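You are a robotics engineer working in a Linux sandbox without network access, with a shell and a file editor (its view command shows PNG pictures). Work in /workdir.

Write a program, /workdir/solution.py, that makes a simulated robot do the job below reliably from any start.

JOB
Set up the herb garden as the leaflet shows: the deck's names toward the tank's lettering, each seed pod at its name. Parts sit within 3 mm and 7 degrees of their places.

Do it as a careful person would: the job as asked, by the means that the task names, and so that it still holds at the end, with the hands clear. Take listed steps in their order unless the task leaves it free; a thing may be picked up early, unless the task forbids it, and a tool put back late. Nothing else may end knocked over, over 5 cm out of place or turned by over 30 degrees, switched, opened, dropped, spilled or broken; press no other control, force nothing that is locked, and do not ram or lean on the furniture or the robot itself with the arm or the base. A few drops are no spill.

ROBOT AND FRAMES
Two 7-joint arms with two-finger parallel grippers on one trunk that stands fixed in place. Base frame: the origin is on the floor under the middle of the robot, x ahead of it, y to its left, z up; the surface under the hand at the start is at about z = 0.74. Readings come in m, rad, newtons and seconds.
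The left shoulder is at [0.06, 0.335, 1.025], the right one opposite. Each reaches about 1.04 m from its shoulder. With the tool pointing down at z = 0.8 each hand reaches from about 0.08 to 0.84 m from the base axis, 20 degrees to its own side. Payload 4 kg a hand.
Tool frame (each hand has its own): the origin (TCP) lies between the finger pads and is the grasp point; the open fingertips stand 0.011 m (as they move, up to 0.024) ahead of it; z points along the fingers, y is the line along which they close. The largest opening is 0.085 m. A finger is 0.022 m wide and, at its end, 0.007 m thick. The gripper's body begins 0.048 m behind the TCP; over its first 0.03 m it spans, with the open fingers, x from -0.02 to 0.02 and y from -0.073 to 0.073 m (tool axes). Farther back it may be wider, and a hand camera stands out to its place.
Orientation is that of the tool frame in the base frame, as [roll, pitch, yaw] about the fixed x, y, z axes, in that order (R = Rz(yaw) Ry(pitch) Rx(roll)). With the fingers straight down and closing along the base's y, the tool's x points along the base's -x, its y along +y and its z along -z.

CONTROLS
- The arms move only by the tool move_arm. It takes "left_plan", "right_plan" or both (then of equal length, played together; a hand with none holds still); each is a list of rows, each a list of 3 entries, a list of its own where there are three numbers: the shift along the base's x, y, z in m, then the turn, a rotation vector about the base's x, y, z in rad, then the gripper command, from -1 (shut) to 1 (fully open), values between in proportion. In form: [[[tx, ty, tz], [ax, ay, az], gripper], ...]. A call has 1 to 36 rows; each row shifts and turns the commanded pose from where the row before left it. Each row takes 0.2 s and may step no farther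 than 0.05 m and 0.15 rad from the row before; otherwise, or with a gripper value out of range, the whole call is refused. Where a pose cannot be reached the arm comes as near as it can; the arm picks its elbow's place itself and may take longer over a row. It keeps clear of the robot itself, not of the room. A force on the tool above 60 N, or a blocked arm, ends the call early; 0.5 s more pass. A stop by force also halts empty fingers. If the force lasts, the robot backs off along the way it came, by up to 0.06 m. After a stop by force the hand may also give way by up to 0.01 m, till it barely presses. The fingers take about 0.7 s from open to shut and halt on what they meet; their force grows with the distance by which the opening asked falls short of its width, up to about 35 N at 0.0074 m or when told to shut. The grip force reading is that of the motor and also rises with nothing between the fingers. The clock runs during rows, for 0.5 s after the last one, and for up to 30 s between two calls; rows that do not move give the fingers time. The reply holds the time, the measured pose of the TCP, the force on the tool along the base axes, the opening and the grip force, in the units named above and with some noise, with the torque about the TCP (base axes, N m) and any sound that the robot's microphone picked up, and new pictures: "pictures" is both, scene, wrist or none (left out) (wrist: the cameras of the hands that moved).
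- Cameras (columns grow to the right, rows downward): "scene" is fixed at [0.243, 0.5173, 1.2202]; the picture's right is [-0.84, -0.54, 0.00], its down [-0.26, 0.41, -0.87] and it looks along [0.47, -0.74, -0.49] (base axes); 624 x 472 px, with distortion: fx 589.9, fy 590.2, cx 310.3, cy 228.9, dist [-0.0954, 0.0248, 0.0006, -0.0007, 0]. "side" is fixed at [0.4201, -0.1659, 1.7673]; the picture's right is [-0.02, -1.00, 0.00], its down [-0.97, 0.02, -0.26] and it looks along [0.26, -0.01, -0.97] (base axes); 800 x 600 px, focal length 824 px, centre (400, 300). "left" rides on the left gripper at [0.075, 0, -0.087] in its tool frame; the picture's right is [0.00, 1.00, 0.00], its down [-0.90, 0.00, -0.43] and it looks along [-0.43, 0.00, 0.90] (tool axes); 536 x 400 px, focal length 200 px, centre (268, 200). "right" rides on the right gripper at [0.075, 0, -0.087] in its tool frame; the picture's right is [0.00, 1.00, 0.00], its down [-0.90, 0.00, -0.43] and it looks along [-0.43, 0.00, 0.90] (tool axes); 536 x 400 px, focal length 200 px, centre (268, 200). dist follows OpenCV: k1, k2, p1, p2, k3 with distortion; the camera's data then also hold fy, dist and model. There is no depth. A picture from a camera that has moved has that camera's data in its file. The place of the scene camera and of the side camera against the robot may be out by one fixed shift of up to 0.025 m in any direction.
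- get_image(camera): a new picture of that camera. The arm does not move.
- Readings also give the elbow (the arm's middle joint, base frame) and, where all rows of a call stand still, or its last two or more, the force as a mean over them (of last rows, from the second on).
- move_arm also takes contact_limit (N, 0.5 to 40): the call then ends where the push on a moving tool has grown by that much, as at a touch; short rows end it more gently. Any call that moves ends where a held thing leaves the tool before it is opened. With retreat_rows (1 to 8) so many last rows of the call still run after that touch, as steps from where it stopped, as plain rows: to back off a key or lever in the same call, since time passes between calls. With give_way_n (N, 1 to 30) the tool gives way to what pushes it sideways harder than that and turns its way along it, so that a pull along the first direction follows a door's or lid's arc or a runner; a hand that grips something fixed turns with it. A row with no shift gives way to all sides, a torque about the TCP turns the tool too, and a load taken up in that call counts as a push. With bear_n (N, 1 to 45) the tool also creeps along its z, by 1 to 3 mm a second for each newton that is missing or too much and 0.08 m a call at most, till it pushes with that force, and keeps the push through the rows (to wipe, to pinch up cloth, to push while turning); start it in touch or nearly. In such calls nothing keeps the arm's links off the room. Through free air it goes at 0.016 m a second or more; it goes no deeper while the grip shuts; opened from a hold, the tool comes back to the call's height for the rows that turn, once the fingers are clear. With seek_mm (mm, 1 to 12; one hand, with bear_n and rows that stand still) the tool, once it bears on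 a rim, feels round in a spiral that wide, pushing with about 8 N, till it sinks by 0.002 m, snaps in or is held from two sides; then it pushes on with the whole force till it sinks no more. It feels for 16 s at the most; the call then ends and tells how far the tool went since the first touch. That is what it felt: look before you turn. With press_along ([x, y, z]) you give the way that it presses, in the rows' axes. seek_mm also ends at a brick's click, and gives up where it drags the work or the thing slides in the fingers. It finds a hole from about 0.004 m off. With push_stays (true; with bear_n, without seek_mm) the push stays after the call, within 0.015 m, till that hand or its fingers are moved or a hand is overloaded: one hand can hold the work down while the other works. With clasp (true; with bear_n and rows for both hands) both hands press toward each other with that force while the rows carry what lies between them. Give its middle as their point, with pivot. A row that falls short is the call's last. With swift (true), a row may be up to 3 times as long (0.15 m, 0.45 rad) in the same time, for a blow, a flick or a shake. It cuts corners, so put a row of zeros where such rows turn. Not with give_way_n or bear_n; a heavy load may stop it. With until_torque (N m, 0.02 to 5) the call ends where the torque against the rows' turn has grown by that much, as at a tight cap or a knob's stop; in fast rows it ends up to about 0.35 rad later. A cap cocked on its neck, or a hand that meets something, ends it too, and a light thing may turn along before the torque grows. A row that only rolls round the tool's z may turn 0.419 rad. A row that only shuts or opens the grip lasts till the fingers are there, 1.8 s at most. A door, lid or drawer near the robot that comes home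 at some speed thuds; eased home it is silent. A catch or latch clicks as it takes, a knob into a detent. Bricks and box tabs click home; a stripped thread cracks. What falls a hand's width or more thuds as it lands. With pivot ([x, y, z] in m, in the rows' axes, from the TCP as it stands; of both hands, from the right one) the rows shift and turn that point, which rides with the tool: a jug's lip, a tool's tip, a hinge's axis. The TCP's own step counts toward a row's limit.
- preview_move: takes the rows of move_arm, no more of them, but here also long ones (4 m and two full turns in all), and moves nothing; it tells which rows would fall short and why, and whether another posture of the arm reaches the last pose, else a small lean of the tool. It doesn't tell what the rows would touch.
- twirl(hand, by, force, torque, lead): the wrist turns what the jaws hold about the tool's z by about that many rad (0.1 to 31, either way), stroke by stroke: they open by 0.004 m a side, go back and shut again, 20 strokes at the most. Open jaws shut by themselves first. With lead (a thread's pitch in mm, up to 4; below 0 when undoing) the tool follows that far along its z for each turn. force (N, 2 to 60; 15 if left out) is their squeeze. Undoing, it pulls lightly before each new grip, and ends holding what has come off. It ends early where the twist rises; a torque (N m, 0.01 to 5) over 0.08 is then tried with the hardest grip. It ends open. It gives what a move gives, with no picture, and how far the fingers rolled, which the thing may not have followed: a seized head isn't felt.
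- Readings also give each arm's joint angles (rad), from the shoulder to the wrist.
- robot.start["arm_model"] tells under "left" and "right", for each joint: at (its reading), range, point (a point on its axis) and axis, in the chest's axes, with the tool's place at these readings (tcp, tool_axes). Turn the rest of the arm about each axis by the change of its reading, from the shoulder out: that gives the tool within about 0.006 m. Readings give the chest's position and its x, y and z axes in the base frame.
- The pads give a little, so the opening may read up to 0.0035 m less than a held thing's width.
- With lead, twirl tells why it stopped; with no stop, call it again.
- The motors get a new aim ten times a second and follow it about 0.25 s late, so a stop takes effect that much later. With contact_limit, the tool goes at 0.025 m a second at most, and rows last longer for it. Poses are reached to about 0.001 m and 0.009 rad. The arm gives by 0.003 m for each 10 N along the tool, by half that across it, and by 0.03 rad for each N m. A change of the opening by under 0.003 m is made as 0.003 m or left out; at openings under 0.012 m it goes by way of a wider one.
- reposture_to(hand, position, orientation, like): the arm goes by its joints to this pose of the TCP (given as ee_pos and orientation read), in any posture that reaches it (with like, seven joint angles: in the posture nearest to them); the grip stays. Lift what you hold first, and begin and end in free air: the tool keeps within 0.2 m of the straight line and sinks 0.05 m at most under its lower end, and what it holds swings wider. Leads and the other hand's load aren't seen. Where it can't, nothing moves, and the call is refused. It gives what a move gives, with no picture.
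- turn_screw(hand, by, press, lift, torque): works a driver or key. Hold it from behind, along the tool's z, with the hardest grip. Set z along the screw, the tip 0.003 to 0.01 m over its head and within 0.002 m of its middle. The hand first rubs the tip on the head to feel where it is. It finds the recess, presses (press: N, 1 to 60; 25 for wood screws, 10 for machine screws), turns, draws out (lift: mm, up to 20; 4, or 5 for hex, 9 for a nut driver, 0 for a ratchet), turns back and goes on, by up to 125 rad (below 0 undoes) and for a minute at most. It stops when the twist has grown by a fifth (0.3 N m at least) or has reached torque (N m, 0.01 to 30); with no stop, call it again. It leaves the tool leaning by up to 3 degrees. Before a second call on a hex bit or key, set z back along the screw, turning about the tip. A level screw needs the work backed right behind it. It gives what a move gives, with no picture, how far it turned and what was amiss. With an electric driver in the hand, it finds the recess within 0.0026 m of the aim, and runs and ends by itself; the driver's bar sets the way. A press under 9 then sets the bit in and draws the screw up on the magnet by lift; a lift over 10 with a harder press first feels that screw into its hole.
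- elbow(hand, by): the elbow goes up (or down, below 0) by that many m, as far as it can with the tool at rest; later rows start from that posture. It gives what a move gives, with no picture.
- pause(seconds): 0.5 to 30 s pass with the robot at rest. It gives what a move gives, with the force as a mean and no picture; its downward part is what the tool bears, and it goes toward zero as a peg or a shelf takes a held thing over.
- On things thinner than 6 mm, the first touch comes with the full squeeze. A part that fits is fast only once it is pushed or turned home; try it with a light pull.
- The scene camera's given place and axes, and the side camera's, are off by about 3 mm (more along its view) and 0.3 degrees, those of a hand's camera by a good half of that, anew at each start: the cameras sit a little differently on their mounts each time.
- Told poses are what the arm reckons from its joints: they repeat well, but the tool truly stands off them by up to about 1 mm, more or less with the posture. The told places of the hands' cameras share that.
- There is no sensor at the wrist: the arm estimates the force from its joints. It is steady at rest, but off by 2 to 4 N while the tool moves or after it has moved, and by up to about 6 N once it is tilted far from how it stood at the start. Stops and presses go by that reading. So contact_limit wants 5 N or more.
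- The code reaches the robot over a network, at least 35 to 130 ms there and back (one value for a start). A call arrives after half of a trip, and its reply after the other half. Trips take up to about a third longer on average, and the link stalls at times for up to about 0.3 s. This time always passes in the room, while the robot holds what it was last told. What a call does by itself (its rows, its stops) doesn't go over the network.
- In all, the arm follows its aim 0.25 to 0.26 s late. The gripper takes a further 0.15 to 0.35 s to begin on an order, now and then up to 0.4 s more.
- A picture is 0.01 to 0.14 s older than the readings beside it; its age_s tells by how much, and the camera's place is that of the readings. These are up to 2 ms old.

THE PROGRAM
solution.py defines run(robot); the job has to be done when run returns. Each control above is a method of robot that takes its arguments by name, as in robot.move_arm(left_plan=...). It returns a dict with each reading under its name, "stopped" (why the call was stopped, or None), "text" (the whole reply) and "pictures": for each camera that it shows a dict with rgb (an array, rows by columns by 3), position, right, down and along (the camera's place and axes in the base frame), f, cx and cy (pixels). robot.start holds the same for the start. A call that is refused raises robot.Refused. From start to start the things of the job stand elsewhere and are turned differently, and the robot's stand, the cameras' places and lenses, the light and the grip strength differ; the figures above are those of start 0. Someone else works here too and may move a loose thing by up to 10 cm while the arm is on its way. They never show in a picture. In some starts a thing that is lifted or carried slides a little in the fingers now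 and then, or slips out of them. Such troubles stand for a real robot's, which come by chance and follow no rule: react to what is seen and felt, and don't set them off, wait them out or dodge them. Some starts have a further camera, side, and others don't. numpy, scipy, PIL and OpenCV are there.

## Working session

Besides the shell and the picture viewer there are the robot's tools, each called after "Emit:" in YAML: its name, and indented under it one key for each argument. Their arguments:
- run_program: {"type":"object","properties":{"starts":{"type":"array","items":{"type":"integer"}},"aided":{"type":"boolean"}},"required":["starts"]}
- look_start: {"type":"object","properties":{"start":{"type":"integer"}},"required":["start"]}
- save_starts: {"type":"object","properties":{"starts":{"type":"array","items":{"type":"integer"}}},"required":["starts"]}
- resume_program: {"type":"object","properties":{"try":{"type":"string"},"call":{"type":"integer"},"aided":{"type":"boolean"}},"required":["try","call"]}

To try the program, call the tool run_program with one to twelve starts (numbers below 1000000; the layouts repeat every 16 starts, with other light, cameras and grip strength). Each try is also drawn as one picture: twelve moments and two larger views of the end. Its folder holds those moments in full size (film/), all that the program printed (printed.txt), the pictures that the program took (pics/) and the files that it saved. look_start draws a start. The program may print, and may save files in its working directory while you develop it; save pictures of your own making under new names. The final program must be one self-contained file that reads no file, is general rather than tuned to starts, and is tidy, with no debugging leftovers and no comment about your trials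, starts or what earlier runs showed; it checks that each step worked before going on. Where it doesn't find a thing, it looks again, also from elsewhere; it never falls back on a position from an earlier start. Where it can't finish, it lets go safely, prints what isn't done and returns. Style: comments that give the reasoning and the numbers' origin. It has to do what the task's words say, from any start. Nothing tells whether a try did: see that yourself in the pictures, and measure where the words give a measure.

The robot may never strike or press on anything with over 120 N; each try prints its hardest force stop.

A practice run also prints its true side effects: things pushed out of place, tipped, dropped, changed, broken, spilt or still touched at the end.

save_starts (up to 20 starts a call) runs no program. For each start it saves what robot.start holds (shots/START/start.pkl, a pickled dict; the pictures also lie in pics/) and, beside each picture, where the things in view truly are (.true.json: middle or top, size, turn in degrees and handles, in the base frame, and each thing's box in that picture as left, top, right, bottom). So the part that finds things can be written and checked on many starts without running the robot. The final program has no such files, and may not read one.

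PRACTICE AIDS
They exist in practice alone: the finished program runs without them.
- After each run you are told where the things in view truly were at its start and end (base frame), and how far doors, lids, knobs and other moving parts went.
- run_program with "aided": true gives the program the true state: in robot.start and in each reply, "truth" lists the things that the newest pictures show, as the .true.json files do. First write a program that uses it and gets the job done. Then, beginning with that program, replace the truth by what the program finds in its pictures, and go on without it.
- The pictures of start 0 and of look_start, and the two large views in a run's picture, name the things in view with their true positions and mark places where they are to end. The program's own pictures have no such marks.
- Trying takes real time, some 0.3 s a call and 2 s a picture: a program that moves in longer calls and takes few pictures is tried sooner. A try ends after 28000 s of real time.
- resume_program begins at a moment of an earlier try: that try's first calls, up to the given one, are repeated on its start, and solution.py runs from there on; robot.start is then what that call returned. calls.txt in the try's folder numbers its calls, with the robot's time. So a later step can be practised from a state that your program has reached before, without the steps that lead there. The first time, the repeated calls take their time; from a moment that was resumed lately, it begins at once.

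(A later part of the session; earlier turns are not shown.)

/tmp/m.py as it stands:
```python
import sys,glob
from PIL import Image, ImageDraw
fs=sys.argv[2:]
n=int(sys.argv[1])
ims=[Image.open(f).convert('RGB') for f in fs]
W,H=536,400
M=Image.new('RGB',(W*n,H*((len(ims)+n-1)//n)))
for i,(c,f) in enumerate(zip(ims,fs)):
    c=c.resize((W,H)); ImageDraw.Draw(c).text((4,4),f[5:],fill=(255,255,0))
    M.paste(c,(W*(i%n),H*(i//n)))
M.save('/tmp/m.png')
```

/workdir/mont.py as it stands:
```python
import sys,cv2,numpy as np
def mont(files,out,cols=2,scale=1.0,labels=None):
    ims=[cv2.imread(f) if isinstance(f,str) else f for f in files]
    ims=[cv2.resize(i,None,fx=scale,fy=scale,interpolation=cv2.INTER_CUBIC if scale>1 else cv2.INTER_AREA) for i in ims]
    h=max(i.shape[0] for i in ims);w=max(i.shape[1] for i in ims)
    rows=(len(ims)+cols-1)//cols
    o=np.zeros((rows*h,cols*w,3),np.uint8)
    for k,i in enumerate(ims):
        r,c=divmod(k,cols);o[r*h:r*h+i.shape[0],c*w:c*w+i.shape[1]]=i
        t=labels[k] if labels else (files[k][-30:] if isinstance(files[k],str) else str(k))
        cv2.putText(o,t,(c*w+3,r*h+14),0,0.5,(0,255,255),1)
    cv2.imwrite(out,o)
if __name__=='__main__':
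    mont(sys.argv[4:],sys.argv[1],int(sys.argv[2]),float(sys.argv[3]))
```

```bash
cd /workdir && cat src/70_job.py
```

```text
# ---------------------------------------------------------------- the job

TRIES = 10      # for each part
# Where the hands go to picture the table: each view takes in about 0.5 by 0.3 m.
SURVEY = {"left": ((0.44, 0.18), (0.62, 0.18), (0.60, -0.03), (0.44, -0.03)),
          "right": ((0.44, -0.26), (0.62, -0.26), (0.62, -0.50), (0.44, -0.50))}
SURVEY_SHIFTS = (0.0, 0.12)     # outward; the second is a little more than someone may move a thing


class Job:
    """One arm works at a time, whichever has the easier way; the other waits aside."""

    def __init__(self, robot):
        self.right, self.left = self.arms = Arm(robot, "right"), Arm(robot, "left")
        self.bench = Bench()

    # ------------------------------------------------------------ getting about and looking

    def limber(self, arm):
        """An arm may begin with its shoulder or wrist wound up, so that rows would run it into a stop."""
        for spot in (arm.rest, arm.aim[:3, 3], arm.rest + 0.1 * Z):
            if arm.take_posture(tool_pose(spot, 0, 0)):
                break

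    def park(self, arm):
        if np.linalg.norm(arm.aim[:3, 3] - arm.rest) > 0.03:
            rest = tool_pose(arm.rest, azimuth_of(arm.aim) - 0.5 * arm.twist(arm.aim), 0)
            arm.move(*arm.route(arm.aim, rest, self.bench.obstacles))

    def make_way(self, arm):
        self.park(self.left if arm is self.right else self.right)

    def look_from(self, arm, tools):
        """Pictures from those of the tool poses that the arm can reach."""
        self.make_way(arm)
        views = []
        for tool in tools:
            route = arm.route(arm.aim, tool, self.bench.obstacles)
            if arm.can_follow(route):
                with suppress(Setback):
                    arm.move(*route)
                    views.append(arm.look())
        return views

    def survey(self, arm, aside):
        """Pictures of the arm's half of the table. The tool's lean makes the camera look about straight down."""
        tools = [tool_pose((x, y + aside * arm.side, TABLE_Z + 0.2), 0, 22 * DEG) for x, y in SURVEY[arm.name]]
        return self.look_from(arm, [raised(tool, self.bench.obstacles) for tool in tools])

    def look_around(self, point):
        arm = self.left if point[1] > -0.03 else self.right
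        return self.look_from(arm, viewpoints(arm, point, self.bench.obstacles))

    def take_stock(self):
        """Looks for what is lost: twice round where it was last, then all over the table, then further out."""
        bench = self.bench
        for _ in range(2):
            for part in list(bench.lost):
                if part in bench.lost:      # the look for another part may have turned it up
                    bench.update(self.look_around(part.middle))
        for aside in SURVEY_SHIFTS:
            if bench.lost:
                bench.update(self.survey(self.left, aside) + self.survey(self.right, aside))
        for seat in bench.seats:
            if seat.part in bench.lost and seat.felt_home:
                print(f"The {seat.kind} doesn't show well; it was felt to go home and is nowhere else.")
                bench.accept(seat.part)
            elif seat.part in bench.lost:
                bench.unseat(seat.part)

    def calibrate(self, arm, deck):
        """Finds how the arm's camera sits, from three sides of the deck. Returns the pictures."""
        for _ in range(3):
            views = self.look_from(arm, [tool_pose(deck.middle + 0.075 * Z, -arm.side * azimuth * DEG, lean * DEG)
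                                         for azimuth, lean in ((110, 0), (20, 18), (-70, 0))])
            if len(views) < 2:
                raise Setback("the deck is out of reach")
            mount, found = fit_mount(deck, views, self.bench.but(deck))
            note("mount", arm.name, desc(mount), round(found.match, 2), len(views), vs(Part("deck", found.pose)))  #dev
            if found.match > CERTAIN:
                arm.mount, deck.pose = mount, found.pose
                break
            found = find("deck", TABLE_Z, views[-1:], [])      # it was moved meanwhile
            if found.score > FOUND:
                deck.pose = found.pose
        return views

    def prepare(self):
        """Finds the kit, trues the cameras and reads the deck. Tells whether the deck was found."""
        bench = self.bench
        for arm in self.arms:
            self.limber(arm)
        for aside in SURVEY_SHIFTS:
            shots = [(arm, view) for arm in (self.left, self.right) for view in self.survey(arm, aside)]
            views = [view for _, view in shots]
            found = find("deck", TABLE_Z, views, [])
            if found.score > FOUND:
                break
        else:
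            return False
        deck = next(part for part in bench.lost if part.kind == "deck")
        deck.pose = found.pose
        bench.accept(deck)
        self.calibrate(self.right, deck)
        herbs = read_herbs(deck, self.calibrate(self.left, deck))
        for arm, view in shots:
            view.remount(arm.mount)
        bench.search(views)
        found = find("leaflet", TABLE_Z + 4 * MM, views, bench.parts)
        note(herbs, "leaflet", found.match, desc(found.pose))  #dev
        if found.score > FOUND and found.pose[0, 2] > 0:        # it leans away from the robot
            bench.parts.append(Part("leaflet", found.pose))
        self.take_stock()
        bench.seats = leaflet_order(herbs)
        bench.seats[0].part = next(iter(bench.loose("tank")), None)
        return True

    # ------------------------------------------------------------ one part

    def feasible(self, part, target, failures):
        """The best plan that its arm can follow, by the robot's own preview.

        A plan costs more for each time that its like has failed.
        """
        bench = self.bench
        options = sorted(plans(self.arms, part, target, bench.parts),
                         key=lambda plan: plan.cost + sum(map(plan.is_like, failures)))
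        while options:
            plan, arm = options[0], options[0].arm
            self.make_way(arm)
            if arm.can_follow(arm.route(arm.aim, plan.pick, bench.parts)
                              + arm.route(plan.pick, plan.put, bench.but(part), plan.hanging)):
                return plan
            options = [other for other in options[:200] if not other.is_like(plan)]     # a preview takes time

    def choose(self, seat):
        """A loose part for the seat and a plan for it.

        Seats are filled from the left, so the part that is worst for the right arm goes first.
        """
        loose = self.bench.loose(seat.kind)
        for part in sorted(loose, key=lambda part: -np.linalg.norm(part.middle - self.right.shoulder)):
            plan = self.feasible(part, seat.pose, seat.failures)
            if plan:
                return part, plan

    def lay_aside(self, part, helps, failures):
        """A plan that takes the part to the first stopover that helps."""
        if any(pick_options(self.arms, part, self.bench.but(part))):
            for stop in filter(helps, stopovers(part, self.bench.parts)):
                plan = self.feasible(part, stop, failures)
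                if plan:
                    return part, plan

    def detour(self, seat):
        """Where no part can go to the seat directly: a plan that brings that nearer.

        Best, the part is laid so that it can go next; else more upright, else just in the open.
        If it can't be taken at all, a neighbour is cleared away.
        """
        bench = self.bench
        for wanted in bench.loose(seat.kind):
            near = [part for part in bench.but(wanted) if part.kind not in ("tank", "leaflet")
                    and not bench.seat_of(part) and np.linalg.norm(part.middle - wanted.middle) < 0.1]
            steps = [(wanted, lambda stop: plans(self.arms, Part(seat.kind, stop), seat.pose, bench.but(wanted))),
                     (wanted, lambda stop: stop[2, 2] > wanted.pose[2, 2] - 0.3),
                     *((part, lambda stop: stop[2, 2] > -0.5) for part in near)]
            for part, helps in steps:
                found = self.lay_aside(part, helps, seat.failures)
                if found:
                    return found

    def shove(self, part, seat):
        """The last resort for a part on the table that leaves no room for any grip. A touch ends the push."""
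        bench = self.bench
        options = shoves(self.arms, part, bench.but(part), seat.stroke) if part.bottom < TABLE_Z + 3 * MM else []
        for _, arm, before, after in options[:20]:
            self.make_way(arm)
            route = arm.route(arm.aim, before, bench.parts)
            if arm.can_follow(route + [after]):
                note("== SHOVE", part.kind, arm.name, f"cost {_:.1f}", desc(part.pose), tdesc(arm, before), dpose(before, after), DEV["time"])  #dev
                with suppress(Setback):
                    arm.opening, seat.stroke = 0, (after - before)[:3, 3]
                    arm.move(*route[:-1])
                    if arm.feel(before, 5 * MM):
                        arm.feel(after, 4 * MM)
                        part.pose = shift(arm.pose[:2, 3] - before[:2, 3], 0) @ part.pose
                        arm.move(shift(-0.1 * seat.stroke) @ arm.aim)       # off the part, before rising
                arm.rise(bench.parts)
                arm.set_opening(OPEN)
                bench.doubt(bench.landmark)     # the tank slides more easily than a touch is felt
                return

    def pick(self, part, plan):
        """Takes the part. Returns its pose in the tool's frame.

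        It may have been moved while the arm was on its way, so it is looked at from above and
        again between the open fingers.
        """
        arm, bench = plan.arm, self.bench
        part.pose, arm.opening = plan.start, plan.width + 2 * PLAY
        arm.move(*arm.route(arm.aim, plan.pick, bench.parts)[:-1])
        view = arm.look()
        seen = bench.refit(part, [view], 6 * MM).score > FOUND
        if bench.review([view]) or not seen or np.linalg.norm(part.pose[:3, 3] - plan.start[:3, 3]) > 5 * MM:
            raise Setback("things aren't where they were")
        if not arm.feel(part.pose @ plan.grip, 10 * MM):
            raise Setback("the fingers met something")
        arm.settle(part.pose @ plan.grip, 0.6 * MM)
        if bench.refit(part, [arm.look()], 3 * MM).refuted:
            raise Setback("it isn't between the fingers")
        arm.settle(part.pose @ plan.grip, 0.6 * MM)
        arm.set_opening(max(0, plan.width - HANDLING[part.kind].squeeze * MM))
        note(" gap", arm.gap, arm.reply[arm.name + "_gripper_force"])  #dev
        # The pads give; but at 3 mm less, the jaws would have closed on nothing in place of a dome.
        if not plan.width - 2.7 * MM < arm.gap < plan.width + 2 * MM:
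            raise Setback("the jaws didn't close on it as they should")
        arm.held_gap = arm.gap
        # The jaws centre the part and square it to the pads; along them it stays where it was seen.
        error = inverse(arm.pose) @ part.pose @ plan.grip
        return shift(error[:3, 3] * (X + Z)) @ turn(rotation_between(np.eye(4), error) * Y) @ inverse(plan.grip)

    def in_hand(self, part, hold, view):
        """The hold as the picture shows it: a part can slide along the pads and turn between them.

        The fingers hide too much of a small or round part; its slide is left to the search by feel.
        """
        part.pose = view.tool @ hold
        hinge = inverse(hold)[:3, 3]
        found = fit(part.shape, part.pose, [view], [3 * MM, 0.5 * MM, 2 * MM, 0.5 * DEG, 3 * DEG, 0.5 * DEG],
                    self.bench.but(part), axes=view.tool[:3, :3], hinge=hinge)
        note(" held", part.kind, f"m{found.match:.2f} n{found.count:.0f}", dpose(hold, inverse(view.tool) @ found.pose), vs(Part(part.kind, found.pose)), "was", vs(part, view.tool))  #dev
        if part.kind == "hood" and found.refuted:       # held by its sleeve, the lamp can swing down on the domes
            raise Setback("it has swung round in the fingers")
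        if found.count > 80 and found.match > 0.6 and part.kind not in ROUND:
            part.pose = found.pose
        return inverse(view.tool) @ part.pose

    def sight_seat(self, arm, part, hold, seat, play):
        """Looks at the seat and at the part in the hand. Returns the hold as it is now."""
        bench, view = self.bench, arm.look()
        hold = self.in_hand(part, hold, view)
        landmark, before = bench.landmark, seat.pose
        if bench.refit(landmark, [view], play).refuted or np.linalg.norm(seat.pose[:3, 3] - before[:3, 3]) > 10 * MM:
            raise Setback("the garden isn't where it was")
        # A basket has play in the deck, so it is fitted by itself; the upright post shows too little for that.
        if seat.under.part is not landmark and seat.under.kind != "post":
            bench.refit(seat.under.part, [view], 2 * MM)
        return hold

    def insert(self, arm, part, put, plan, trim):
        """Lowers the part into its seat, trying all round the aim if it lands on the rim.

        Tells whether it went all the way; else it is far enough in to fall home.
        """
        depth = HANDLING[part.kind].depth * MM
        # Where the fingers would land on the deck before the part is home, it falls the last bit.
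        body, others = gripper_points(plan.width), self.bench.but(part)
        short = next((k * MM for k in range(6) if crowding(apply(lifted(put, (k - 0.5) * MM), body), others) < np.inf),
                     6 * MM)
        start, rim = depth + 3 * MM, np.inf
        for k in range(16):
            # A sunflower spiral with 1.8 mm between neighbours; the tightest seat takes in 1.5 mm each way.
            above = shift(1 * MM * np.sqrt(k) * np.array([np.cos(2.4 * k), np.sin(2.4 * k)]), start) @ put
            arm.move(lifted(arm.aim, max(0, above[2, 3] - arm.aim[2, 3])), above, step=20 * MM)
            arm.settle(above)
            arm.feel(shift(trim, (short or -3 * MM) - start) @ arm.aim, 2 * MM, rim)    # 3 mm past home, to touch it
            high = arm.pose[2, 3] - put[2, 3]
            note(" down", k, f"short {short / MM:.0f}", dpose(put, arm.pose), vs(Part(part.kind, put @ inverse(plan.grip))))  #dev
            if high < max(depth / 2, short + 2 * MM) or high < depth - 12 * MM:     # well past the rim
                return high < short + 2 * MM
            if arm.pose[2, 3] > rim + 2.5 * MM:     # it has left the rim for something higher
                break
            start, rim = max(start, high + 3 * MM), min(rim, arm.pose[2, 3])
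        raise Setback("it doesn't go in")

    def put(self, part, plan, hold, seat):
        """Carries the part to its seat, sights that from travel level and from 7 mm over the rim, and sets it in."""
        arm, bench = plan.arm, self.bench
        others = bench.but(part)
        arm.rise(others, plan.hanging)

        def over(height):
            return lifted(nearest_like(part.kind, seat.pose, plan.goal) @ inverse(hold), height)

        arm.move(*arm.route(arm.aim, over(0), others, plan.hanging)[:-1])
        hold = self.sight_seat(arm, part, hold, seat, 6 * MM)
        above = over((HANDLING[part.kind].depth + 7) * MM)
        arm.move(raised(above, others, plan.hanging))
        if not arm.feel(above, 5 * MM):
            raise Setback("it met something on the way down")
        arm.settle(above)
        hold = self.sight_seat(arm, part, hold, seat, 2 * MM)
        seat.felt_home = self.insert(arm, part, over(0), plan, seat.trim)
        part.pose = nearest_like(part.kind, seat.pose, plan.goal)
        arm.set_opening(plan.width + 8 * MM)        # no wider, to stay off its neighbours
        arm.rise(bench.parts)
        found = bench.refit(part, [arm.look()], 2 * MM)
        seat.part = part
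        # One view can't tell how the post and the hood lean.
        if not (seat.felt_home and found.score > FOUND and seat.holds(found.pose)) or part.kind in TALL:
            bench.doubt(part)

    def set_down(self, part, plan, tool):
        """Lowers the part in the hand till it stands; tool is the pose at which it should."""
        arm, bench = plan.arm, self.bench
        arm.move(*arm.route(arm.aim, tool, bench.but(part) + bench.lost, plan.hanging)[:-1])
        arm.feel(lifted(tool, -2 * MM), 3 * MM)

    def let_go(self, part, plan):
        """Opens the hand and withdraws it. Where the part lies now has to be seen anew."""
        arm, bench = plan.arm, self.bench
        if arm.gap < plan.width + 3 * MM:       # it was in the hand, so it is somewhere below
            part.pose = shift(arm.pose[:2, 3] - plan.pick[:2, 3], 0) @ plan.start
        arm.set_opening(plan.width + 2 * PLAY)
        bench.doubt(part)
        arm.rise(bench.obstacles)

    def recover(self, part, plan, seat):
        """After a setback. What is still held goes back to where it was taken."""
        arm, bench = plan.arm, self.bench
        gripped = arm.gap < plan.width + 3 * MM
        at_seat = gripped and np.linalg.norm(arm.pose[:2, 3] - (seat.pose @ plan.grip)[:2, 3]) < 0.06
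        fell = not arm.held_gap
        with suppress(Setback):
            if arm.held_gap:
                self.set_down(part, plan, plan.pick)
        self.let_go(part, plan)
        if at_seat and fell and part.kind == seat.kind:     # it may have dropped into its seat
            part.pose, seat.part, seat.felt_home = seat.pose, part, False
        elif at_seat and seat.under.kind != "tank":     # the seat may not be where it was thought
            bench.doubt(seat.under.part)
        if at_seat or seat.failures:        # so too the garden; a deck that has dropped in now stands for it
            bench.doubt(bench.landmark)

    def install(self, seat):
        """One go at filling a seat. Tells whether another is worth it."""
        direct = self.choose(seat)
        part, plan = direct or self.detour(seat) or (None, None)
        if not plan:
            print(f"No way was found to take the {seat.kind} to its place.")
            seat.dead_ends += 1
            for part in self.bench.loose(seat.kind):
                if seat.dead_ends > 1:      # the first time, it may only have been mistaken
                    self.shove(part, seat)
                self.bench.doubt(part)
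            self.take_stock()
            return seat.dead_ends < TRIES
        note("==", part.kind, "DETOUR" * (not direct), plan.arm.name, f"cost {plan.cost:.1f}", tdesc(plan.arm, plan.pick), "->", tdesc(plan.arm, plan.put), DEV["time"])  #dev
        try:
            hold = self.pick(part, plan)
            if direct:
                self.put(part, plan, hold, seat)
            else:
                self.set_down(part, plan, plan.goal @ inverse(hold))
                self.let_go(part, plan)
        except Setback as setback:
            print(f"The {part.kind}: {setback}.")
            note(" SETBACK", vs(part))  #dev
            self.recover(part, plan, seat)
        self.take_stock()
        if not seat.part:
            seat.failures.append(plan)
        return len(seat.failures) < TRIES

    # ------------------------------------------------------------ all parts

    def empty_seats(self):
        return [seat for seat in self.bench.seats if not seat.part]

    def assemble(self):
        """Always fills the first empty seat, so a part that has come out again is put back before going on."""
        going = self.prepare()
        while going and self.bench.landmark and self.empty_seats():
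            going = self.install(self.empty_seats()[0])

    def report(self):
        missing = [seat.kind for seat in self.empty_seats()] if self.bench.seats else list(KIT)
        if self.bench.lost:
            print("Not found: " + ", ".join(part.kind for part in self.bench.lost))
        print("Not in place: " + ", ".join(missing) if missing else "The garden is set up.")


def run(robot):
    job = Job(robot)
    try:
        job.assemble()
    except Setback as setback:
        print(f"Stopped: {setback}.")
    for arm in job.arms:
        with suppress(Setback):
            job.park(arm)
    job.report()
```

```bash
cd /workdir && ls runs/046_start610 runs/046_start610/pics | head -30; cat src/30_vision.py | head -150
```

```text
runs/046_start610:
calls.txt
film
film.png
pics
printed.txt
solution.py
v000.pkl
v001.pkl
v002.pkl
v003.pkl
v004.pkl
v005.pkl
v006.pkl
v007.pkl
v008.pkl
v009.pkl
v010.pkl
v011.pkl
v012.pkl
v013.pkl
v014.pkl
v015.pkl
v016.pkl
v017.pkl
v018.pkl
v019.pkl
v020.pkl
v021.pkl
v022.pkl

# ---------------------------------------------------------------- pictures

# A hand camera in its tool's frame, as the pictures' data give it; its axes are right, down, along.
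CAMERA = shift(0.075, 0, -0.0875) @ turn(-25.48 * DEG * Y) @ turn(np.pi / 2 * Z)
TABLE_LIGHT = 100       # pictures are scaled so that the table has this grey value
# The part of the table that the hands can get at, as a grid; a pod is eight cells wide.
CELL = 3 * MM
FIELD = np.stack(np.meshgrid(np.arange(0.38, 1.0, CELL), np.arange(-0.82, 0.46, CELL), 0, indexing="ij"), -1)[:, :, 0]


class View:
    """One picture of a hand camera, with soft maps that tell how well each pixel fits each paint."""

    def __init__(self, picture, gap, mount=np.eye(4), gains=np.ones(3)):
        # The common ceiling keeps overexposed white from taking on a tint.
        self.rgb = np.minimum(picture["rgb"] * gains, 255 * gains.min()).astype(np.float32)
        axes = np.array([picture[k] for k in ("right", "down", "along")])
        told = shift(picture["position"]) @ turn(Rotation.from_matrix(axes.T).as_rotvec())
        self.tool, self.gap = told @ inverse(CAMERA), gap
        self.remount(mount)
        self.focal = picture["f"]
        self.centre = np.array([picture["cx"], picture["cy"]]) - 0.5    # pixel i spans i to i + 1
        self.free = self.past_gripper()
        self.measure_colours()

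    def remount(self, mount):
        camera = self.tool @ CAMERA @ mount
        self.eye, self.axes = camera[:3, 3], camera[:3, :3].T

    def project(self, points):
        local = (np.asarray(points) - self.eye) @ self.axes.T
        return self.centre + self.focal * local[..., :2] / np.maximum(local[..., 2:], 0.005)

    def past_gripper(self):
        """1 where a pixel shows the room, 0 where it shows the hand."""
        hidden = np.zeros(self.rgb.shape[:2], np.uint8)
        for block in gripper_blocks(self.gap):
            corners = np.round(self.project(apply(self.tool, block))).astype(np.int32)
            cv2.fillConvexPoly(hidden, cv2.convexHull(corners), 1)
        return 1 - cv2.dilate(hidden, np.ones((3, 3), np.uint8)).astype(np.float32)

    def measure_colours(self):
        rgb = cv2.GaussianBlur(self.rgb, (0, 0), 0.7)
        red, green, blue = cv2.split(rgb)
        total = red + green + blue + 30     # the 30 calms the hue of dark, grainy pixels
        self.warm, self.green = (red - blue) / total, (2 * green - red - blue) / total
        self.light = rgb.mean(2) / TABLE_LIGHT
        self.maps = {}

    def balance(self):
        """From a view of the whole table: the gains that make white neutral and the table TABLE_LIGHT.

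        Most of the view is wood, and its brightest few percent that aren't overexposed are white things.
        """
        pixels = self.project(FIELD + TABLE_Z * Z)
        colours = self.sample(cv2.blur(self.rgb, (3, 3)), pixels)[self.sample(self.free, pixels) > 0.99]
        table, colours = np.median(colours.mean(1)), colours[colours.max(1) < 245]
        white = np.median(colours[colours.min(1) >= np.percentile(colours.min(1), 96)], axis=0)
        return white.mean() / white * TABLE_LIGHT / table

    def paint(self, name):
        if name not in self.maps:
            self.maps[name] = PAINTS[name](self.warm, self.green, self.light).astype(np.float32)
        return self.maps[name]

    @staticmethod
    def sample(image, pixels):
        flat = np.asarray(pixels, np.float32).reshape(len(pixels), -1, 2)
        values = cv2.remap(image, flat, None, cv2.INTER_LINEAR, borderMode=cv2.BORDER_CONSTANT)
        return values.reshape(np.shape(pixels)[:-1] + image.shape[2:])


def band(value, a, b, c, d):
    """1 from b to c, falling to 0 at a and d."""
    return np.minimum(ramp(value, a, b), ramp(value, d, c))


# By warmth, greenness and light. In balanced pictures the wooden top reads about (0.14, 0.01, 1),
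# white (0, 0, 1.9), a dome (-0.06, 0.02, 1.6), the deck (-0.08, -0.02, 0.7), the pump (-0.08, -0.03, 0.3).
PAINTS = {
    "white": lambda w, g, l: band(w, -0.16, -0.08, 0.03, 0.11) * band(g, -0.2, -0.1, 0.1, 0.2) * ramp(l, 0.3, 0.8),
    "glass": lambda w, g, l: band(w, -0.25, -0.18, -0.02, 0.10) * band(g, -0.15, -0.05, 0.12, 0.22) * ramp(l, 0.3, 0.7),
    "metal": lambda w, g, l: ramp(w, 0.12, 0.03) * band(g, -0.2, -0.1, 0.1, 0.2),
    "slate": lambda w, g, l: ramp(w, 0.08, -0.02) * band(g, -0.2, -0.1, 0.1, 0.2) * band(l, 0.08, 0.2, 1.05, 1.4),
    "black": lambda w, g, l: ramp(l, 0.85, 0.25) * ramp(w, 0.16, 0.04) * band(g, -0.3, -0.15, 0.15, 0.3),
    "darker": lambda w, g, l: -np.log(l + 0.1),
    "paler": lambda w, g, l: 0.6 * ramp(w, 0.14, 0.02) + 0.8 * np.log(l + 0.1),
    "vivid": lambda w, g, l: ramp(np.hypot(w + 0.05, g), 0.12, 0.35),
    "blue": lambda w, g, l: ramp(w * np.minimum(l, 1.2), -0.04, -0.14) * ramp(g, -0.35, -0.2),
    "green": lambda w, g, l: ramp(g, 0.12, 0.33) * ramp(w, 0.2, 0.1),
    "yellow": lambda w, g, l: ramp(g, 0.09, 0.2) * ramp(w, 0.12, 0.25),
    "purple": lambda w, g, l: ramp(g, -0.1, -0.28) * ramp(w, 0.15, 0.0),
    "orange": lambda w, g, l: ramp(w, 0.25, 0.39) * ramp(g, 0.12, 0.02),
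}


# ---------------------------------------------------------------- fitting a shape to its edges

# Shares of a part's edges that are in place. Grain, shadows and other things supply up to a third of
# them by chance; a part that is there loses up to half where it lies before something of its own colour.
CHANCE, FOUND, CERTAIN = 0.35, 0.5, 0.8
NARROW, WIDE = (4, 3, 2, 2), (9, 7, 5, 4, 3, 2, 2)      # how far the rounds of a fit look for an edge, pixels


def first_hit(parts, eye, sight):
    """For rays eye + t * sight: the t at which each meets one of the parts."""
    nearest, rays = np.full(len(sight), np.inf), unit(sight)
    for part in parts:
        toward = part.pose[:3, 3] - eye
        if toward @ toward - (rays @ toward).max() ** 2 > part.shape.radius ** 2:      # no ray comes near it
            continue
        back = inverse(part.pose)
        local_eye, local_sight = apply(back, eye), sight @ back[:3, :3].T
        for solid in part.shape.solids:
            nearest = np.minimum(nearest, solid.entry(local_eye, local_sight))
    return nearest


def visible_edges(shape, pose, view, others=()):
    """The shape's edges that should show in this view, as (paint, points, outward directions)."""
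    eye = apply(inverse(pose), view.eye)
    marks = [mark for mark in shape.marks if mark.face[0] @ pose[2, :3] > 0.75]     # within 40 degrees of up
    plain = None if marks else "any" if shape.paint == "metal" else shape.paint     # metal mirrors any colour
    paints = {solid: solid.paint or plain for solid in shape.solids + shape.hulls}
    groups = []
    for solid, paint in paints.items():
        if paint:
            points, outward = solid.outline(eye)
            # An edge shows if the ray just outside it passes the same paint and all that is nearer.
            sight, keep = points + MM * outward - eye, np.ones(len(points), bool)
            for other in paints:
                if other is not solid and (other in shape.solids or paints[other] == paint):
                    keep &= other.entry(eye, sight) > (1e9 if paints[other] == paint else 1)
            groups.append((paint, points[keep], outward[keep]))
    for mark in marks:
        sight = mark.point - eye
        keep = dot(mark.face, unit(sight)) < -0.2       # not seen at a graze
        for solid in shape.solids:
            keep &= solid.entry(eye, sight) > 1 - 6 * MM / np.linalg.norm(sight, axis=1)    # some lie sunken
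        outward = unit(np.cross(mark.tangent, sight))
        outward *= np.sign(dot(outward, mark.other))[:, None]
        groups.append((mark.paint, mark.point[keep], outward[keep]))
    for paint, points, outward in groups:
        if len(points):
            points, outward = apply(pose, points), outward @ pose[:3, :3].T
            keep = view.sample(view.free, view.project(points)) > 0.99
            # What a part rests on or in lies up to 3 mm before its edges (1.5 % of the way) and hides nothing.
            keep &= first_hit(others, view.eye, points + 0.7 * MM * outward - view.eye) > 0.985
            if keep.any():
```

```bash
cd /workdir && cat dev/cover.py; cat dev/fly.py; cat build.sh; cat dev/ev.py
```

```text
# how often does a fallen part leave the planner without any way?
from lib import *
def note(*a): pass
import types, collections, time
rb=types.SimpleNamespace(start=pickle.load(open('/workdir/shots/16/start.pkl','rb')))
ARMS=(Arm(rb,'right'),Arm(rb,'left'))
for a in ARMS: a.aim=tool_pose(a.rest,0,0)
def garden(rng,upto):
    tank=Part('tank',flat(rng.uniform(0.68,0.72),rng.uniform(-0.17,-0.12),-90+rng.uniform(-12,12)))
    seats=leaflet_order(list(HERBS)); seats[0].part=tank; parts=[tank]
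    for s in seats[1:upto]: s.part=Part(s.kind,s.pose); parts.append(s.part)
    return seats,parts
def sample(rng,kind,upto,where):
    while True:
        seats,parts=garden(rng,upto); tank=parts[0]
        level={'tank':0.744,'deck':0.804,'table':0.74}[where]
        rests=resting(kind,level); k=rng.integers(len(rests))
        box={'tank':(135,55),'deck':(130,50),'table':(185,105)}[where]
        xy=apply(tank.pose,np.array([rng.uniform(-1,1)*box[0],rng.uniform(-1,1)*box[1],0])*MM)[:2]
        p=Part(kind,shift(xy,0)@turn(rng.uniform(0,360)*DEG*Z)@rests[k])
        pts=apply(p.pose,p.shape.points); pts=pts[pts[:,2]>level+2*MM]
        if where=='table' and np.all(np.abs(apply(inverse(tank.pose),p.middle)[:2])<(0.135,0.055)): continue
        if clearance(pts,parts)>0.5*MM: return seats,parts,p,k
def cover(kind,upto,where,n=40,seed=0):
    rng=np.random.default_rng(seed); C=collections.defaultdict(collections.Counter); bad=[]
    for _ in range(n):
        seats,parts,p,k=sample(rng,kind,upto,where)
        r='grip' if any(pick_options(ARMS,p,parts)) else 'shove' if shoves(ARMS,p,parts,np.zeros(3)) else 'NONE'
        C[k][r]+=1
        if r=='NONE': bad.append((k,(apply(inverse(parts[0].pose),p.middle)*1000).round()[:2].tolist()))
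    print(kind,upto,where,{int(k):dict(v) for k,v in sorted(C.items())},flush=True)
    return bad
if __name__=='__main__':
    t=time.time()
    for a in sys.argv[1:]:
        kind,upto,where,n=a.split(':'); cover(kind,int(upto),where,int(n))
    print(time.time()-t)

FLY=dict(p=0.12,kinds=dict(deck=0.5,post=0.7,hood=0.7,pump=0.5))
_put=Job.put
def _put2(self,part,plan,hold,seat):
    rng=DEV.setdefault('rng',np.random.default_rng(int(abs(self.left.robot.start['left_ee_pos'][0])*1e5)+FLY.get('seed',0)))
    done=DEV.setdefault('dropped',set()); DEV['drop']=None
    if id(part) not in done:
        done.add(id(part))
        if rng.random()<(FLY['kinds'] or {}).get(part.kind,FLY['p']): DEV['drop']=dict(n=rng.choice([2,2,2,3]),kind=part.kind)
    try: _put(self,part,plan,hold,seat)
    finally: DEV['drop']=None
Job.put=_put2
_play=Arm.play
def _play2(self,rows,**o):
    d=DEV.get('drop')
    if d and self.held_gap and len(rows)>2:
        d['n']-=1
        if d['n']==0:
            k=int(DEV['rng'].integers(0,max(1,len(rows)-2))); wide=float(min(1,2*(self.held_gap+10*MM)/OPEN-1))
            note("DROP",d['kind'],'descent' if o else 'travel',k,len(rows))
            self.held_gap=None
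            _play(self,rows[:k]+[[r[0],r[1],wide] for r in rows[k:k+4]],**o); self.aim=self.pose
            _play(self,[[[0,0,0],[0,0,0],wide]]); _play(self,[self.row()])
            raise Setback("it left the fingers")
    return _play(self,rows,**o)
Arm.play=_play2
#!/bin/bash
# usage: build.sh final | build.sh dev [extra files]
cd /workdir
if [ "$1" = final ]; then cat src/[0-9]*.py | grep -v '#dev$' > solution.py
else shift; cat src/[0-9]*.py dev/hooks.py "$@" > solution.py; fi
python -m pyflakes solution.py 2>/dev/null; python -c "import ast;ast.parse(open('solution.py').read())"; wc -l solution.py
import re,glob,sys
for f in sorted(glob.glob(f'/workdir/runs/{sys.argv[1]}*/printed.txt')):
    L=[l for l in open(f).read().split('\n') if l.strip()]; out=[]
    for l in L:
        if l.startswith('DROP'): out.append('|'+' '.join(l.split()[1:3]))
        elif 'DETOUR' in l: out.append('detour:'+l.split()[1])
        elif 'SHOVE' in l: out.append('shove')
        elif l.startswith('No way'): out.append('noway')
        elif l.startswith('The ') and 'left the fingers' not in l: out.append('['+l[4:44]+']')
        elif l.startswith('Not') or l.startswith('Stopped') or 'Error' in l: out.append('!!'+l[:60])
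    s=' '.join(out); s=re.sub(r'(noway ){3,}',lambda m:f'noway×{len(m[0])//6} ',s)
    print(f.split('/')[-2][4:],s)
```

```bash
cd /workdir && ls runs/046_start610/pics | tail -12; cat dev/lib.py | head -40
```

```text
238_right.json
238_right.png
241_right.json
241_right.png
244_right.json
244_right.png
248_right.json
248_right.png
251_right.json
251_right.png
254_right.json
254_right.png
import sys,glob,json,os,pickle
sys.path.insert(0,'/workdir/dev'); sys.path.insert(0,'/workdir')
for _f in sorted(glob.glob('/workdir/src/[0-9]*.py')): exec(compile(open(_f).read(),_f,'exec'),globals())
from util import load
from mont import mont
np.set_printoptions(precision=4, suppress=True, linewidth=170)
_CAM=np.array([[0,1,0],[-0.903,0,-0.4296],[-0.4296,0,0.903]])
def tool_of(c):
    A=unit(np.array([c[k] for k in('right','down','along')]))
    R=Rotation.from_matrix(A.T@np.linalg.inv(_CAM.T)).as_matrix()
    T=np.eye(4);T[:3,:3]=R;T[:3,3]=c['position']-R@np.array([0.0748,0,-0.0877]); return T
def lview(path,gap=0.0852,mount=np.eye(4)):
    c=load(path); v=View(c,gap,mount); v.path=path; return v
def flat(x,y,yaw,z=0.74): return shift(x,y,z)@turn(yaw*DEG*Z)
def desc(T):
    e=Rotation.from_matrix(T[:3,:3]).as_euler('xyz')/DEG
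    return f"[{T[0,3]*1000:.1f} {T[1,3]*1000:.1f} {T[2,3]*1000:.1f}] rpy[{e[0]:.1f} {e[1]:.1f} {e[2]:.1f}]"
def draw(view,items,scale=4,pad=14,others=(),full=False,gamma=0.8):
    im=cv2.resize((255*(view.rgb[:,:,::-1]/255)**gamma).astype(np.uint8),None,fx=scale,fy=scale,interpolation=cv2.INTER_CUBIC)
    allp=[]
    for shape,pose in items:
        for g in visible_edges(shape,pose,view,others):
            paint,P,O=g[:3]
            off,n,s=find_edges(view,paint,P,O,2); q=view.project(P); allp.append(q)
            for a,o,k in zip(q,off,s):
                cv2.circle(im,tuple(np.round((a+0.5)*scale-0.5).astype(int)),1,(0,255,0) if k>0.2 and abs(o)<1 else (0,0,255) if k>0.2 else (255,0,255),-1)
    if allp and not full:
        q=np.vstack(allp); lo=np.maximum(q.min(0)-pad,0).astype(int)*scale; hi=(q.max(0)+pad).astype(int)*scale
        im=im[lo[1]:hi[1],lo[0]:hi[0]]
    return im
def pload(f):
    d=pickle.load(open(f,'rb')); d['rgb']=cv2.imdecode(d['rgb'],1); return d
def pview(f,mount=np.eye(4)):
    d=pload(f); v=View(d,d['gap'],mount); v.d=d; v.path=os.path.basename(f); return v
_G={}
def gains_of(run,hand):
    if (run,hand) not in _G:
        f=f"/workdir/shots/{run.split('start')[1]}/start.pkl"
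        _G[run,hand]=View(pickle.load(open(f,'rb'))['pictures'][hand],OPEN).balance()
    return _G[run,hand]
```

```bash
cd /workdir && python3 /tmp/m.py 2 runs/046_start610/pics/238_right.png runs/046_start610/pics/241_right.png runs/046_start610/pics/244_right.png runs/046_start610/pics/254_right.png
```

```text
(no output)
```

View /tmp/m.png

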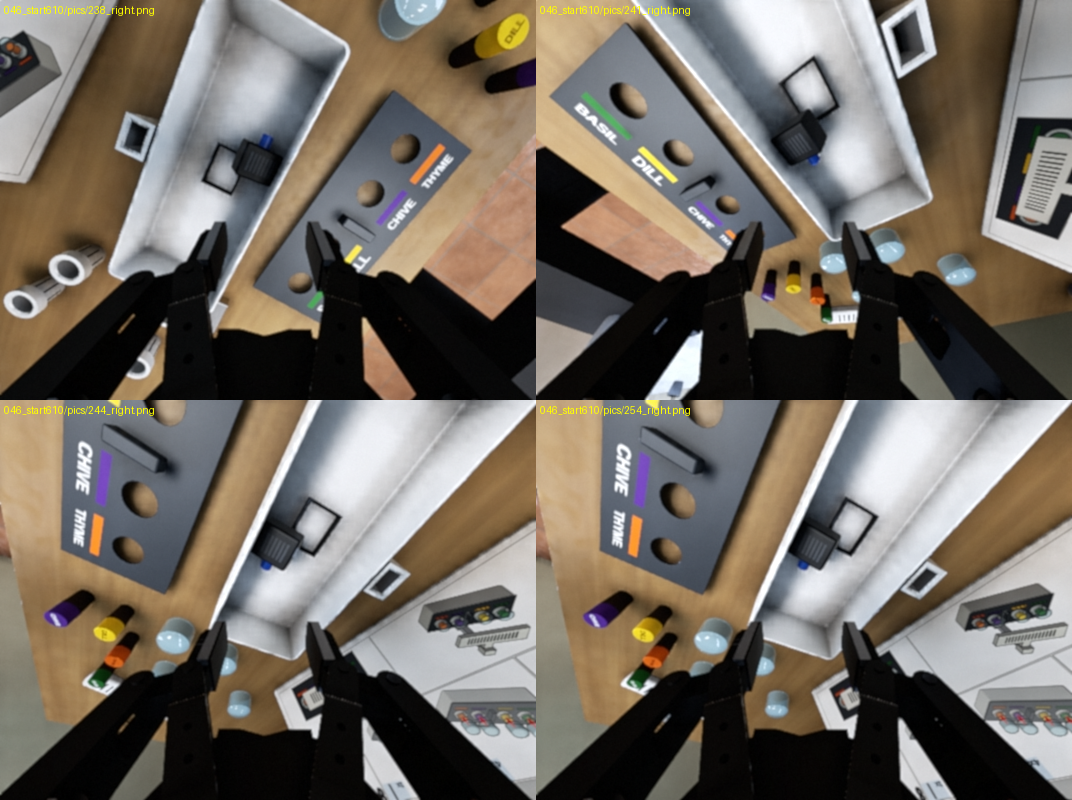

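```bash
cd /workdir && cat dev/ed.py; cp -r src /tmp/src_046; cd dev && time python3 cover.py pump:1:tank:120
```

```text
def sub(f,a,b,n=1):
    f='/workdir/'+f; s=open(f).read(); assert s.count(a)>=1,(f,a); assert n!=1 or s.count(a)==1,(f,a,s.count(a)); open(f,'w').write(s.replace(a,b))
def between(f,a,b,new):
    f='/workdir/'+f; s=open(f).read(); i=s.index(a); j=s.index(b,i) if b else len(s); open(f,'w').write(s[:i]+new+s[j:])
G,K,V,S,A,P,B,J=('src/'+n+'.py' for n in '10_geometry 20_parts 30_vision 40_search 50_arm 60_plan 65_bench 70_job'.split())
H='dev/hooks.py'
pump 1 tank {0: {'NONE': 8, 'grip': 22}, 1: {'grip': 15, 'NONE': 10}, 2: {'grip': 27, 'NONE': 7}, 3: {'grip': 21, 'NONE': 10}}
237.52731084823608
real	3m58.682s
user	3m47.137s
sys	0m0.248s
```

```bash
cd /workdir && sed -n 150,280p src/30_vision.py; cat src/40_search.py
```

```text
            if keep.any():
                yield paint, points[keep], outward[keep]


def find_edges(view, paint, points, outward, reach):
    """Searches across each expected edge, up to reach pixels, for a step out of the paint.

    The paint picks the edge; the plain colour gradient, which has no bias, places it.
    Returns the offsets along the picture's normals, those normals and a strength from 0 to 1.
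    """
    pixels = view.project(points)
    normal = unit(outward @ view.axes[:2].T)
    steps = np.arange(-reach - 2, reach + 2.1, 0.5)
    line = pixels[:, None] + steps[:, None] * normal[:, None]
    beside = (normal[:, ::-1] * [1, -1])[:, None]
    colour = sum(view.sample(view.rgb, line + k * beside) for k in (-0.8, 0, 0.8)) / 3
    inside = view.sample(view.paint(paint), line) if paint != "any" else np.tile(-steps, (len(line), 1))
    slope = np.linalg.norm(colour[:, 2:] - colour[:, :-2], axis=2)
    slope = (slope[:, :-2] + 2 * slope[:, 1:-1] + slope[:, 2:]) / 4      # now at steps[2:-2]
    before, here, after = slope[:, 1:-3], slope[:, 2:-2], slope[:, 3:-1]    # at steps[4:-4]
    drop = (inside[:, :-8] + inside[:, 1:-7] - inside[:, 7:-1] - inside[:, 8:]) / 2
    # The cameras' grain makes slopes of up to about 4 grey values a pixel.
    strength = ramp(drop, 0.05, 0.45) * ramp(here, 4, 20) * ((here >= before) & (here > after))
    strength *= view.sample(view.free, line[:, 4:-4]) > 0.99
    best = np.argmax(strength * np.sqrt(here) * np.exp(-0.5 * (steps[4:-4] / reach) ** 2), axis=1)
    rows = np.arange(len(points))
    a, b, c = before[rows, best], here[rows, best], after[rows, best]       # a parabola through these peaks at the edge
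    offset = steps[4:-4][best] + 0.25 * np.clip((a - c) / np.minimum(a - 2 * b + c, -1e-6), -1, 1)
    return offset, normal, strength[rows, best]


def edge_equations(shape, pose, view, others, reach, pivot):
    """A row for each expected edge point: how its pixel offset changes as the shape shifts and turns
    about the pivot (six numbers), the offset found, the edge's strength and its say in the match."""
    table = [np.zeros((0, 9))]
    for paint, points, outward in visible_edges(shape, pose, view, others):
        offset, normal, strength = find_edges(view, paint, points, outward, reach)
        sight = points - view.eye
        depth = (sight @ view.axes[2])[:, None]
        across = normal @ view.axes[:2]
        pull = (across - dot(across, sight)[:, None] / depth * view.axes[2]) * view.focal / depth
        # Short sides and small features tell one turn from another, so they get nearly the say of long ones.
        sides = np.argmax(np.hstack([outward @ pose[:3, :3], -outward @ pose[:3, :3]]), axis=1)
        say = 1 / (np.bincount(sides)[sides] + 8)
        table.append(np.column_stack([pull, np.cross(points - pivot, pull), offset, strength, say]))
    return np.vstack(table)


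def solve(table, stiffness, moved, reach):
    """Least squares that lets go of stray edges. Returns the step and the share of edges within about a pixel."""
    rows, (offsets, strengths, say) = table[:, :-3], table[:, -3:].T
    step = np.zeros(len(moved))
    for scale in (reach, reach / 2, reach / 3, reach / 4):
        weights = strengths / (1 + ((offsets - rows @ step) / scale) ** 2) ** 2
        step = np.linalg.solve(rows.T @ (rows * weights[:, None]) + stiffness,
                               rows.T @ (weights * offsets) - stiffness @ moved)
    agreement = ramp(strengths, 0.05, 0.4) * ramp(np.abs(offsets - rows @ step), 1.6, 0.8)
    return step, float(say @ agreement / (say.sum() + 1e-9))


def nudged(pose, step, pivot):
    """The pose after a shift and a turn about the pivot (six numbers)."""
    return shift(pivot + step[:3]) @ turn(step[3:]) @ shift(-pivot) @ pose


@dataclass
class Fit:
    pose: np.ndarray
    match: float        # the share of the expected edge points that were found in place
    count: float        # how many edge points were expected in a view

    @property
    def score(self):
        """The match, but a few points prove nothing; the smallest mark has 36."""
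        return self.match * ramp(self.count, 8, 24)

    @property
    def refuted(self):
        return bool(self.count > 24 and self.match < CHANCE)


NOTHING = Fit(np.eye(4), 0, 0)


def fit(shape, pose, views, slack, others=(), reaches=(6, 4, 3, 2, 2), axes=np.eye(3), hinge=None):
    """Moves a pose till the shape's edges lie on those in the pictures.

    slack tells how far the pose may be off: three shifts and three turns, along the given axes and
    about the hinge, a point on the shape. reaches are the search widths of the rounds, in pixels.
    """
    frame = np.kron(np.eye(2), axes)
    stiffness = frame @ np.diag(1 / np.square(slack)) @ frame.T
    moved = np.zeros(6)
    for reach in reaches:
        pivot = apply(pose, shape.solids[0].centre if hinge is None else hinge)
        table = np.vstack([edge_equations(shape, pose, view, others, reach, pivot) for view in views])
        step, match = solve(table, stiffness, moved, reach)
        moved += step
        pose = nudged(pose, step, pivot)
    return Fit(pose, match, len(table) / len(views))


def standing(distance, angle):
    """The slack of a thing that stands on a level surface of known height."""
    return np.array([distance, distance, 0.01 * MM, 0.01 * DEG, 0.01 * DEG, angle])


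def afloat(distance, angle):
    """The slack of a thing that may be off in every way."""
    return np.repeat([distance, angle], 3)


def fit_mount(part, views, others):
    """Finds how a hand camera truly sits, from pictures of one standing part from several sides.

    By the job's figures it is off by some 2 mm and 0.2 degrees, which alone is more than the seats' play.
    """
    stiffness = np.diag(1 / np.square([*standing(10 * MM, 3 * DEG), *[2 * MM] * 3, *[0.3 * DEG] * 3]))
    pose, mount, moved = part.pose, np.eye(4), np.zeros(12)
    for reach in (8, 6, 4, 3, 2, 2):
        tables = []
        for view in views:
            view.remount(mount)
            table = edge_equations(part.shape, pose, view, others, reach, pose[:3, 3])
            # Moving the camera one way does what moving the part the other way would.
            pull, torque = table[:, :3], table[:, 3:6] + np.cross(pose[:3, 3] - view.eye, table[:, :3])
            tables.append(np.hstack([table[:, :6], -pull @ view.axes.T, -torque @ view.axes.T, table[:, 6:]]))
        step, match = solve(np.vstack(tables), stiffness, moved, reach)
        moved += step
        pose, mount = nudged(pose, step[:6], pose[:3, 3]), mount @ shift(step[6:9]) @ turn(step[9:])
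    return mount, Fit(pose, match, np.mean([len(table) for table in tables]))


# ---------------------------------------------------------------- finding parts

# The ways in which a part can lie on a flat surface, as turns in degrees; the usual one first.
# A basket on its side rests on its flange and its foot; the pump can rest on its spout and one edge.
ATTITUDES = {"post": [90 * X, 90 * Y], "pump": [0 * X, 90 * X, 90 * Y, 141 * Y], "basket": [0 * X, 78 * X, 180 * X],
             **dict.fromkeys(("dome", *HERBS), [0 * X, 90 * X, 180 * X]), "leaflet": [-29 * X]}


def resting(kind, level):
    """The poses of a part that lies on a surface, with the middle of its first solid over the origin."""
    parts = [Part(kind, turn(attitude * DEG)) for attitude in ATTITUDES.get(kind, [0 * X])]
    return [shift(-apply(part.pose, part.shape.solids[0].centre)[:2], level - part.bottom) @ part.pose
            for part in parts]


def plan_view(views, paint, height):
    """A paint map of the table as from straight above, true for things at this height."""
    total, weight = 0, 1e-3
    for view in views:
        points = FIELD + height * Z
        pixels = view.project(points)
        sight = unit(points - view.eye)
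        # Steep rays count most: they show little of a thing's sides.
        share = view.sample(view.free, pixels) * ramp(-sight[..., 2], 0.5, 1) ** 3
        total, weight = total + share * view.sample(view.paint(paint), pixels), weight + share
    return (total / weight).astype(np.float32)


def stamp(kind, pose):
    """A filter that answers 1 where the part's footprint is full of paint and a band of three cells round it bare."""
    solids = SHAPES[kind].solids[:1] if kind in (*HERBS, "leaflet") else SHAPES[kind].solids
    half = int(np.abs(apply(pose, SHAPES[kind].corners)[:, :2]).max() / CELL) + 5
    inside = np.zeros((2 * half + 1, 2 * half + 1), np.uint8)
    for solid in solids:
        cells = np.round((apply(pose, solid.edges.point)[:, 1::-1] / CELL + half) * 16).astype(np.int32)
        cv2.fillConvexPoly(inside, cv2.convexHull(cells), 1, shift=4)
    square = np.ones((3, 3), np.uint8)
    around = cv2.dilate(inside, square, iterations=4) - cv2.dilate(inside, square)
    if kind == "basket" and abs(pose[2, 2]) > 0.9:      # its bore is dark
        cv2.circle(inside, (half, half), round(12 * MM / CELL), 0, -1)
        cv2.circle(around, (half, half), round(9 * MM / CELL), 2, -1)
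    return (inside / inside.sum() - around / around.sum()).astype(np.float32)


def guesses(kind, rest, views, taken, most):
    """The places where the plan view looks most like the part, each as a list of the likeliest turns."""
    shape = SHAPES[kind]
    body = (shape.hulls + shape.solids)[0]
    top = apply(rest, body.edges.point)[:, 2].max()
    # Seen from above, a body shows mostly its top.
    paint = plan_view(views, shape.paint, 0.7 * top + 0.3 * apply(rest, body.centre)[2])
    round_from_above = kind in ROUND and abs(rest[2, 2]) > 0.9
    peaks, most_turns = [], 16 if shape.radius < 0.06 else 4    # a small footprint tells little of the turn
    for yaw in np.arange(0, 360, 360 if round_from_above else 7.5) * DEG:
        score = cv2.filter2D(paint, -1, stamp(kind, turn(yaw * Z) @ rest), borderType=cv2.BORDER_CONSTANT)
        # The bar is low, since the fit to the edges decides.
        cells = np.argwhere((score > 0.15) & (score >= cv2.dilate(score, np.ones((7, 7), np.uint8))))
        peaks += [(score[i, j], FIELD[i, j], yaw) for i, j in cells]
    places = []
    for _, spot, yaw in sorted(peaks, key=lambda peak: -peak[0]):
        near = [turns for centre, turns in places if np.linalg.norm(centre - spot) < 0.02]      # under a part's width
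        if near and len(near[0]) < most_turns or not near and len(places) < most:
            guess = Part(kind, shift(spot) @ turn(yaw * Z) @ rest)
            if near and not any(alike(guess, other) for other in near[0]):
                near[0].append(guess)
            elif not near and not any(overlap(guess, other) for other in taken):
                places.append((spot, [guess]))
    return [turns for _, turns in places]


def overlap(part, other):
    """Whether a part can't be where it is, because the other one is there."""
    centres = [part.middle, *(apply(part.pose, solid.centre) for solid in part.shape.solids[:2])]
    local = apply(inverse(other.pose), centres)
    if other.kind == "leaflet":     # the parts printed on it mustn't pass for real ones, which would be behind it
        aside, behind, _ = local[0]
        return behind > -8 * MM and abs(aside) < 0.22 + 0.6 * behind
    return any(solid.distance(local).min() < 2 * MM for solid in other.shape.solids)


def alike(part, other):
    """Whether the fits from two guesses would end at the same turn."""
    return angle_between(part.pose, nearest_like(part.kind, other.pose, part.pose)) < 20 * DEG


def worth(view, part):
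    """A view is good if it shows all of the part, from near and from steeply above: 5 at best from 0.2 m."""
    sight = part.middle - view.eye
    shown = view.sample(view.free, view.project(apply(part.pose, part.shape.corners))).mean()
    return shown * ramp(-unit(sight)[2], 0.3, 1) / np.linalg.norm(sight)


def best_views(part, views):
    return sorted(views, key=lambda view: -worth(view, part))[:3]


def weigh(guess, views, taken, slack):
    """Fits a guess. It counts for nothing inside another part, and for less if it would mostly be hidden."""
    views = best_views(guess, views)
    found = fit(guess.shape, guess.pose, views, slack, taken, WIDE)
    part = Part(guess.kind, found.pose)
    points = apply(part.pose, part.shape.solids[0].edges.point)
    shown = [view.sample(view.free, view.project(points)) * (first_hit(taken, view.eye, points - view.eye) > 0.98)
             for view in views]
    found.match *= ramp(np.mean(shown), 0.2, 0.45) * (not any(overlap(part, other) for other in taken))
    return found


def find(kind, level, views, taken):
    """The best fit of a part that lies flat at this level and isn't one of the taken.

    A less usual attitude has to fit clearly better.
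    """
    best = NOTHING
    for rest in resting(kind, level):
        to_beat = best.score + 0.1
        for turns in guesses(kind, rest, views, taken, 8):
            for guess in turns:
                found = weigh(guess, views, taken, standing(10 * MM, 10 * DEG))
                if found.score > to_beat:
                    best, to_beat = found, found.score
            if best.score > CERTAIN:
                return best
    return best


def find_leaning(kind, views, taken):
    """The best fit of a part that leans on something: each way of lying flat is tilted and let loose."""
    fits = [NOTHING]
    for rest in resting(kind, TABLE_Z):
        for guess in sum(guesses(kind, rest, views, taken, 2), []):
            axes = (guess.pose @ inverse(rest))[:3, :3]
            for tilt in (0 * X, X, -X, Y, -Y):
                pose = nudged(guess.pose, np.hstack([3 * MM * Z, 25 * DEG * axes @ tilt]), guess.middle)
                found = weigh(Part(kind, pose), views, taken, afloat(8 * MM, 12 * DEG))
                if -3 * MM < Part(kind, found.pose).bottom - TABLE_Z < 12 * MM:     # it neither sinks nor hovers
                    fits.append(found)
    return max(fits, key=lambda found: found.score)


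def ground_under(part, parts):
    """The height of the surface below a part's middle."""
    return max(TABLE_Z, part.middle[2] - first_hit(parts, part.middle, -Z[None])[0])
```

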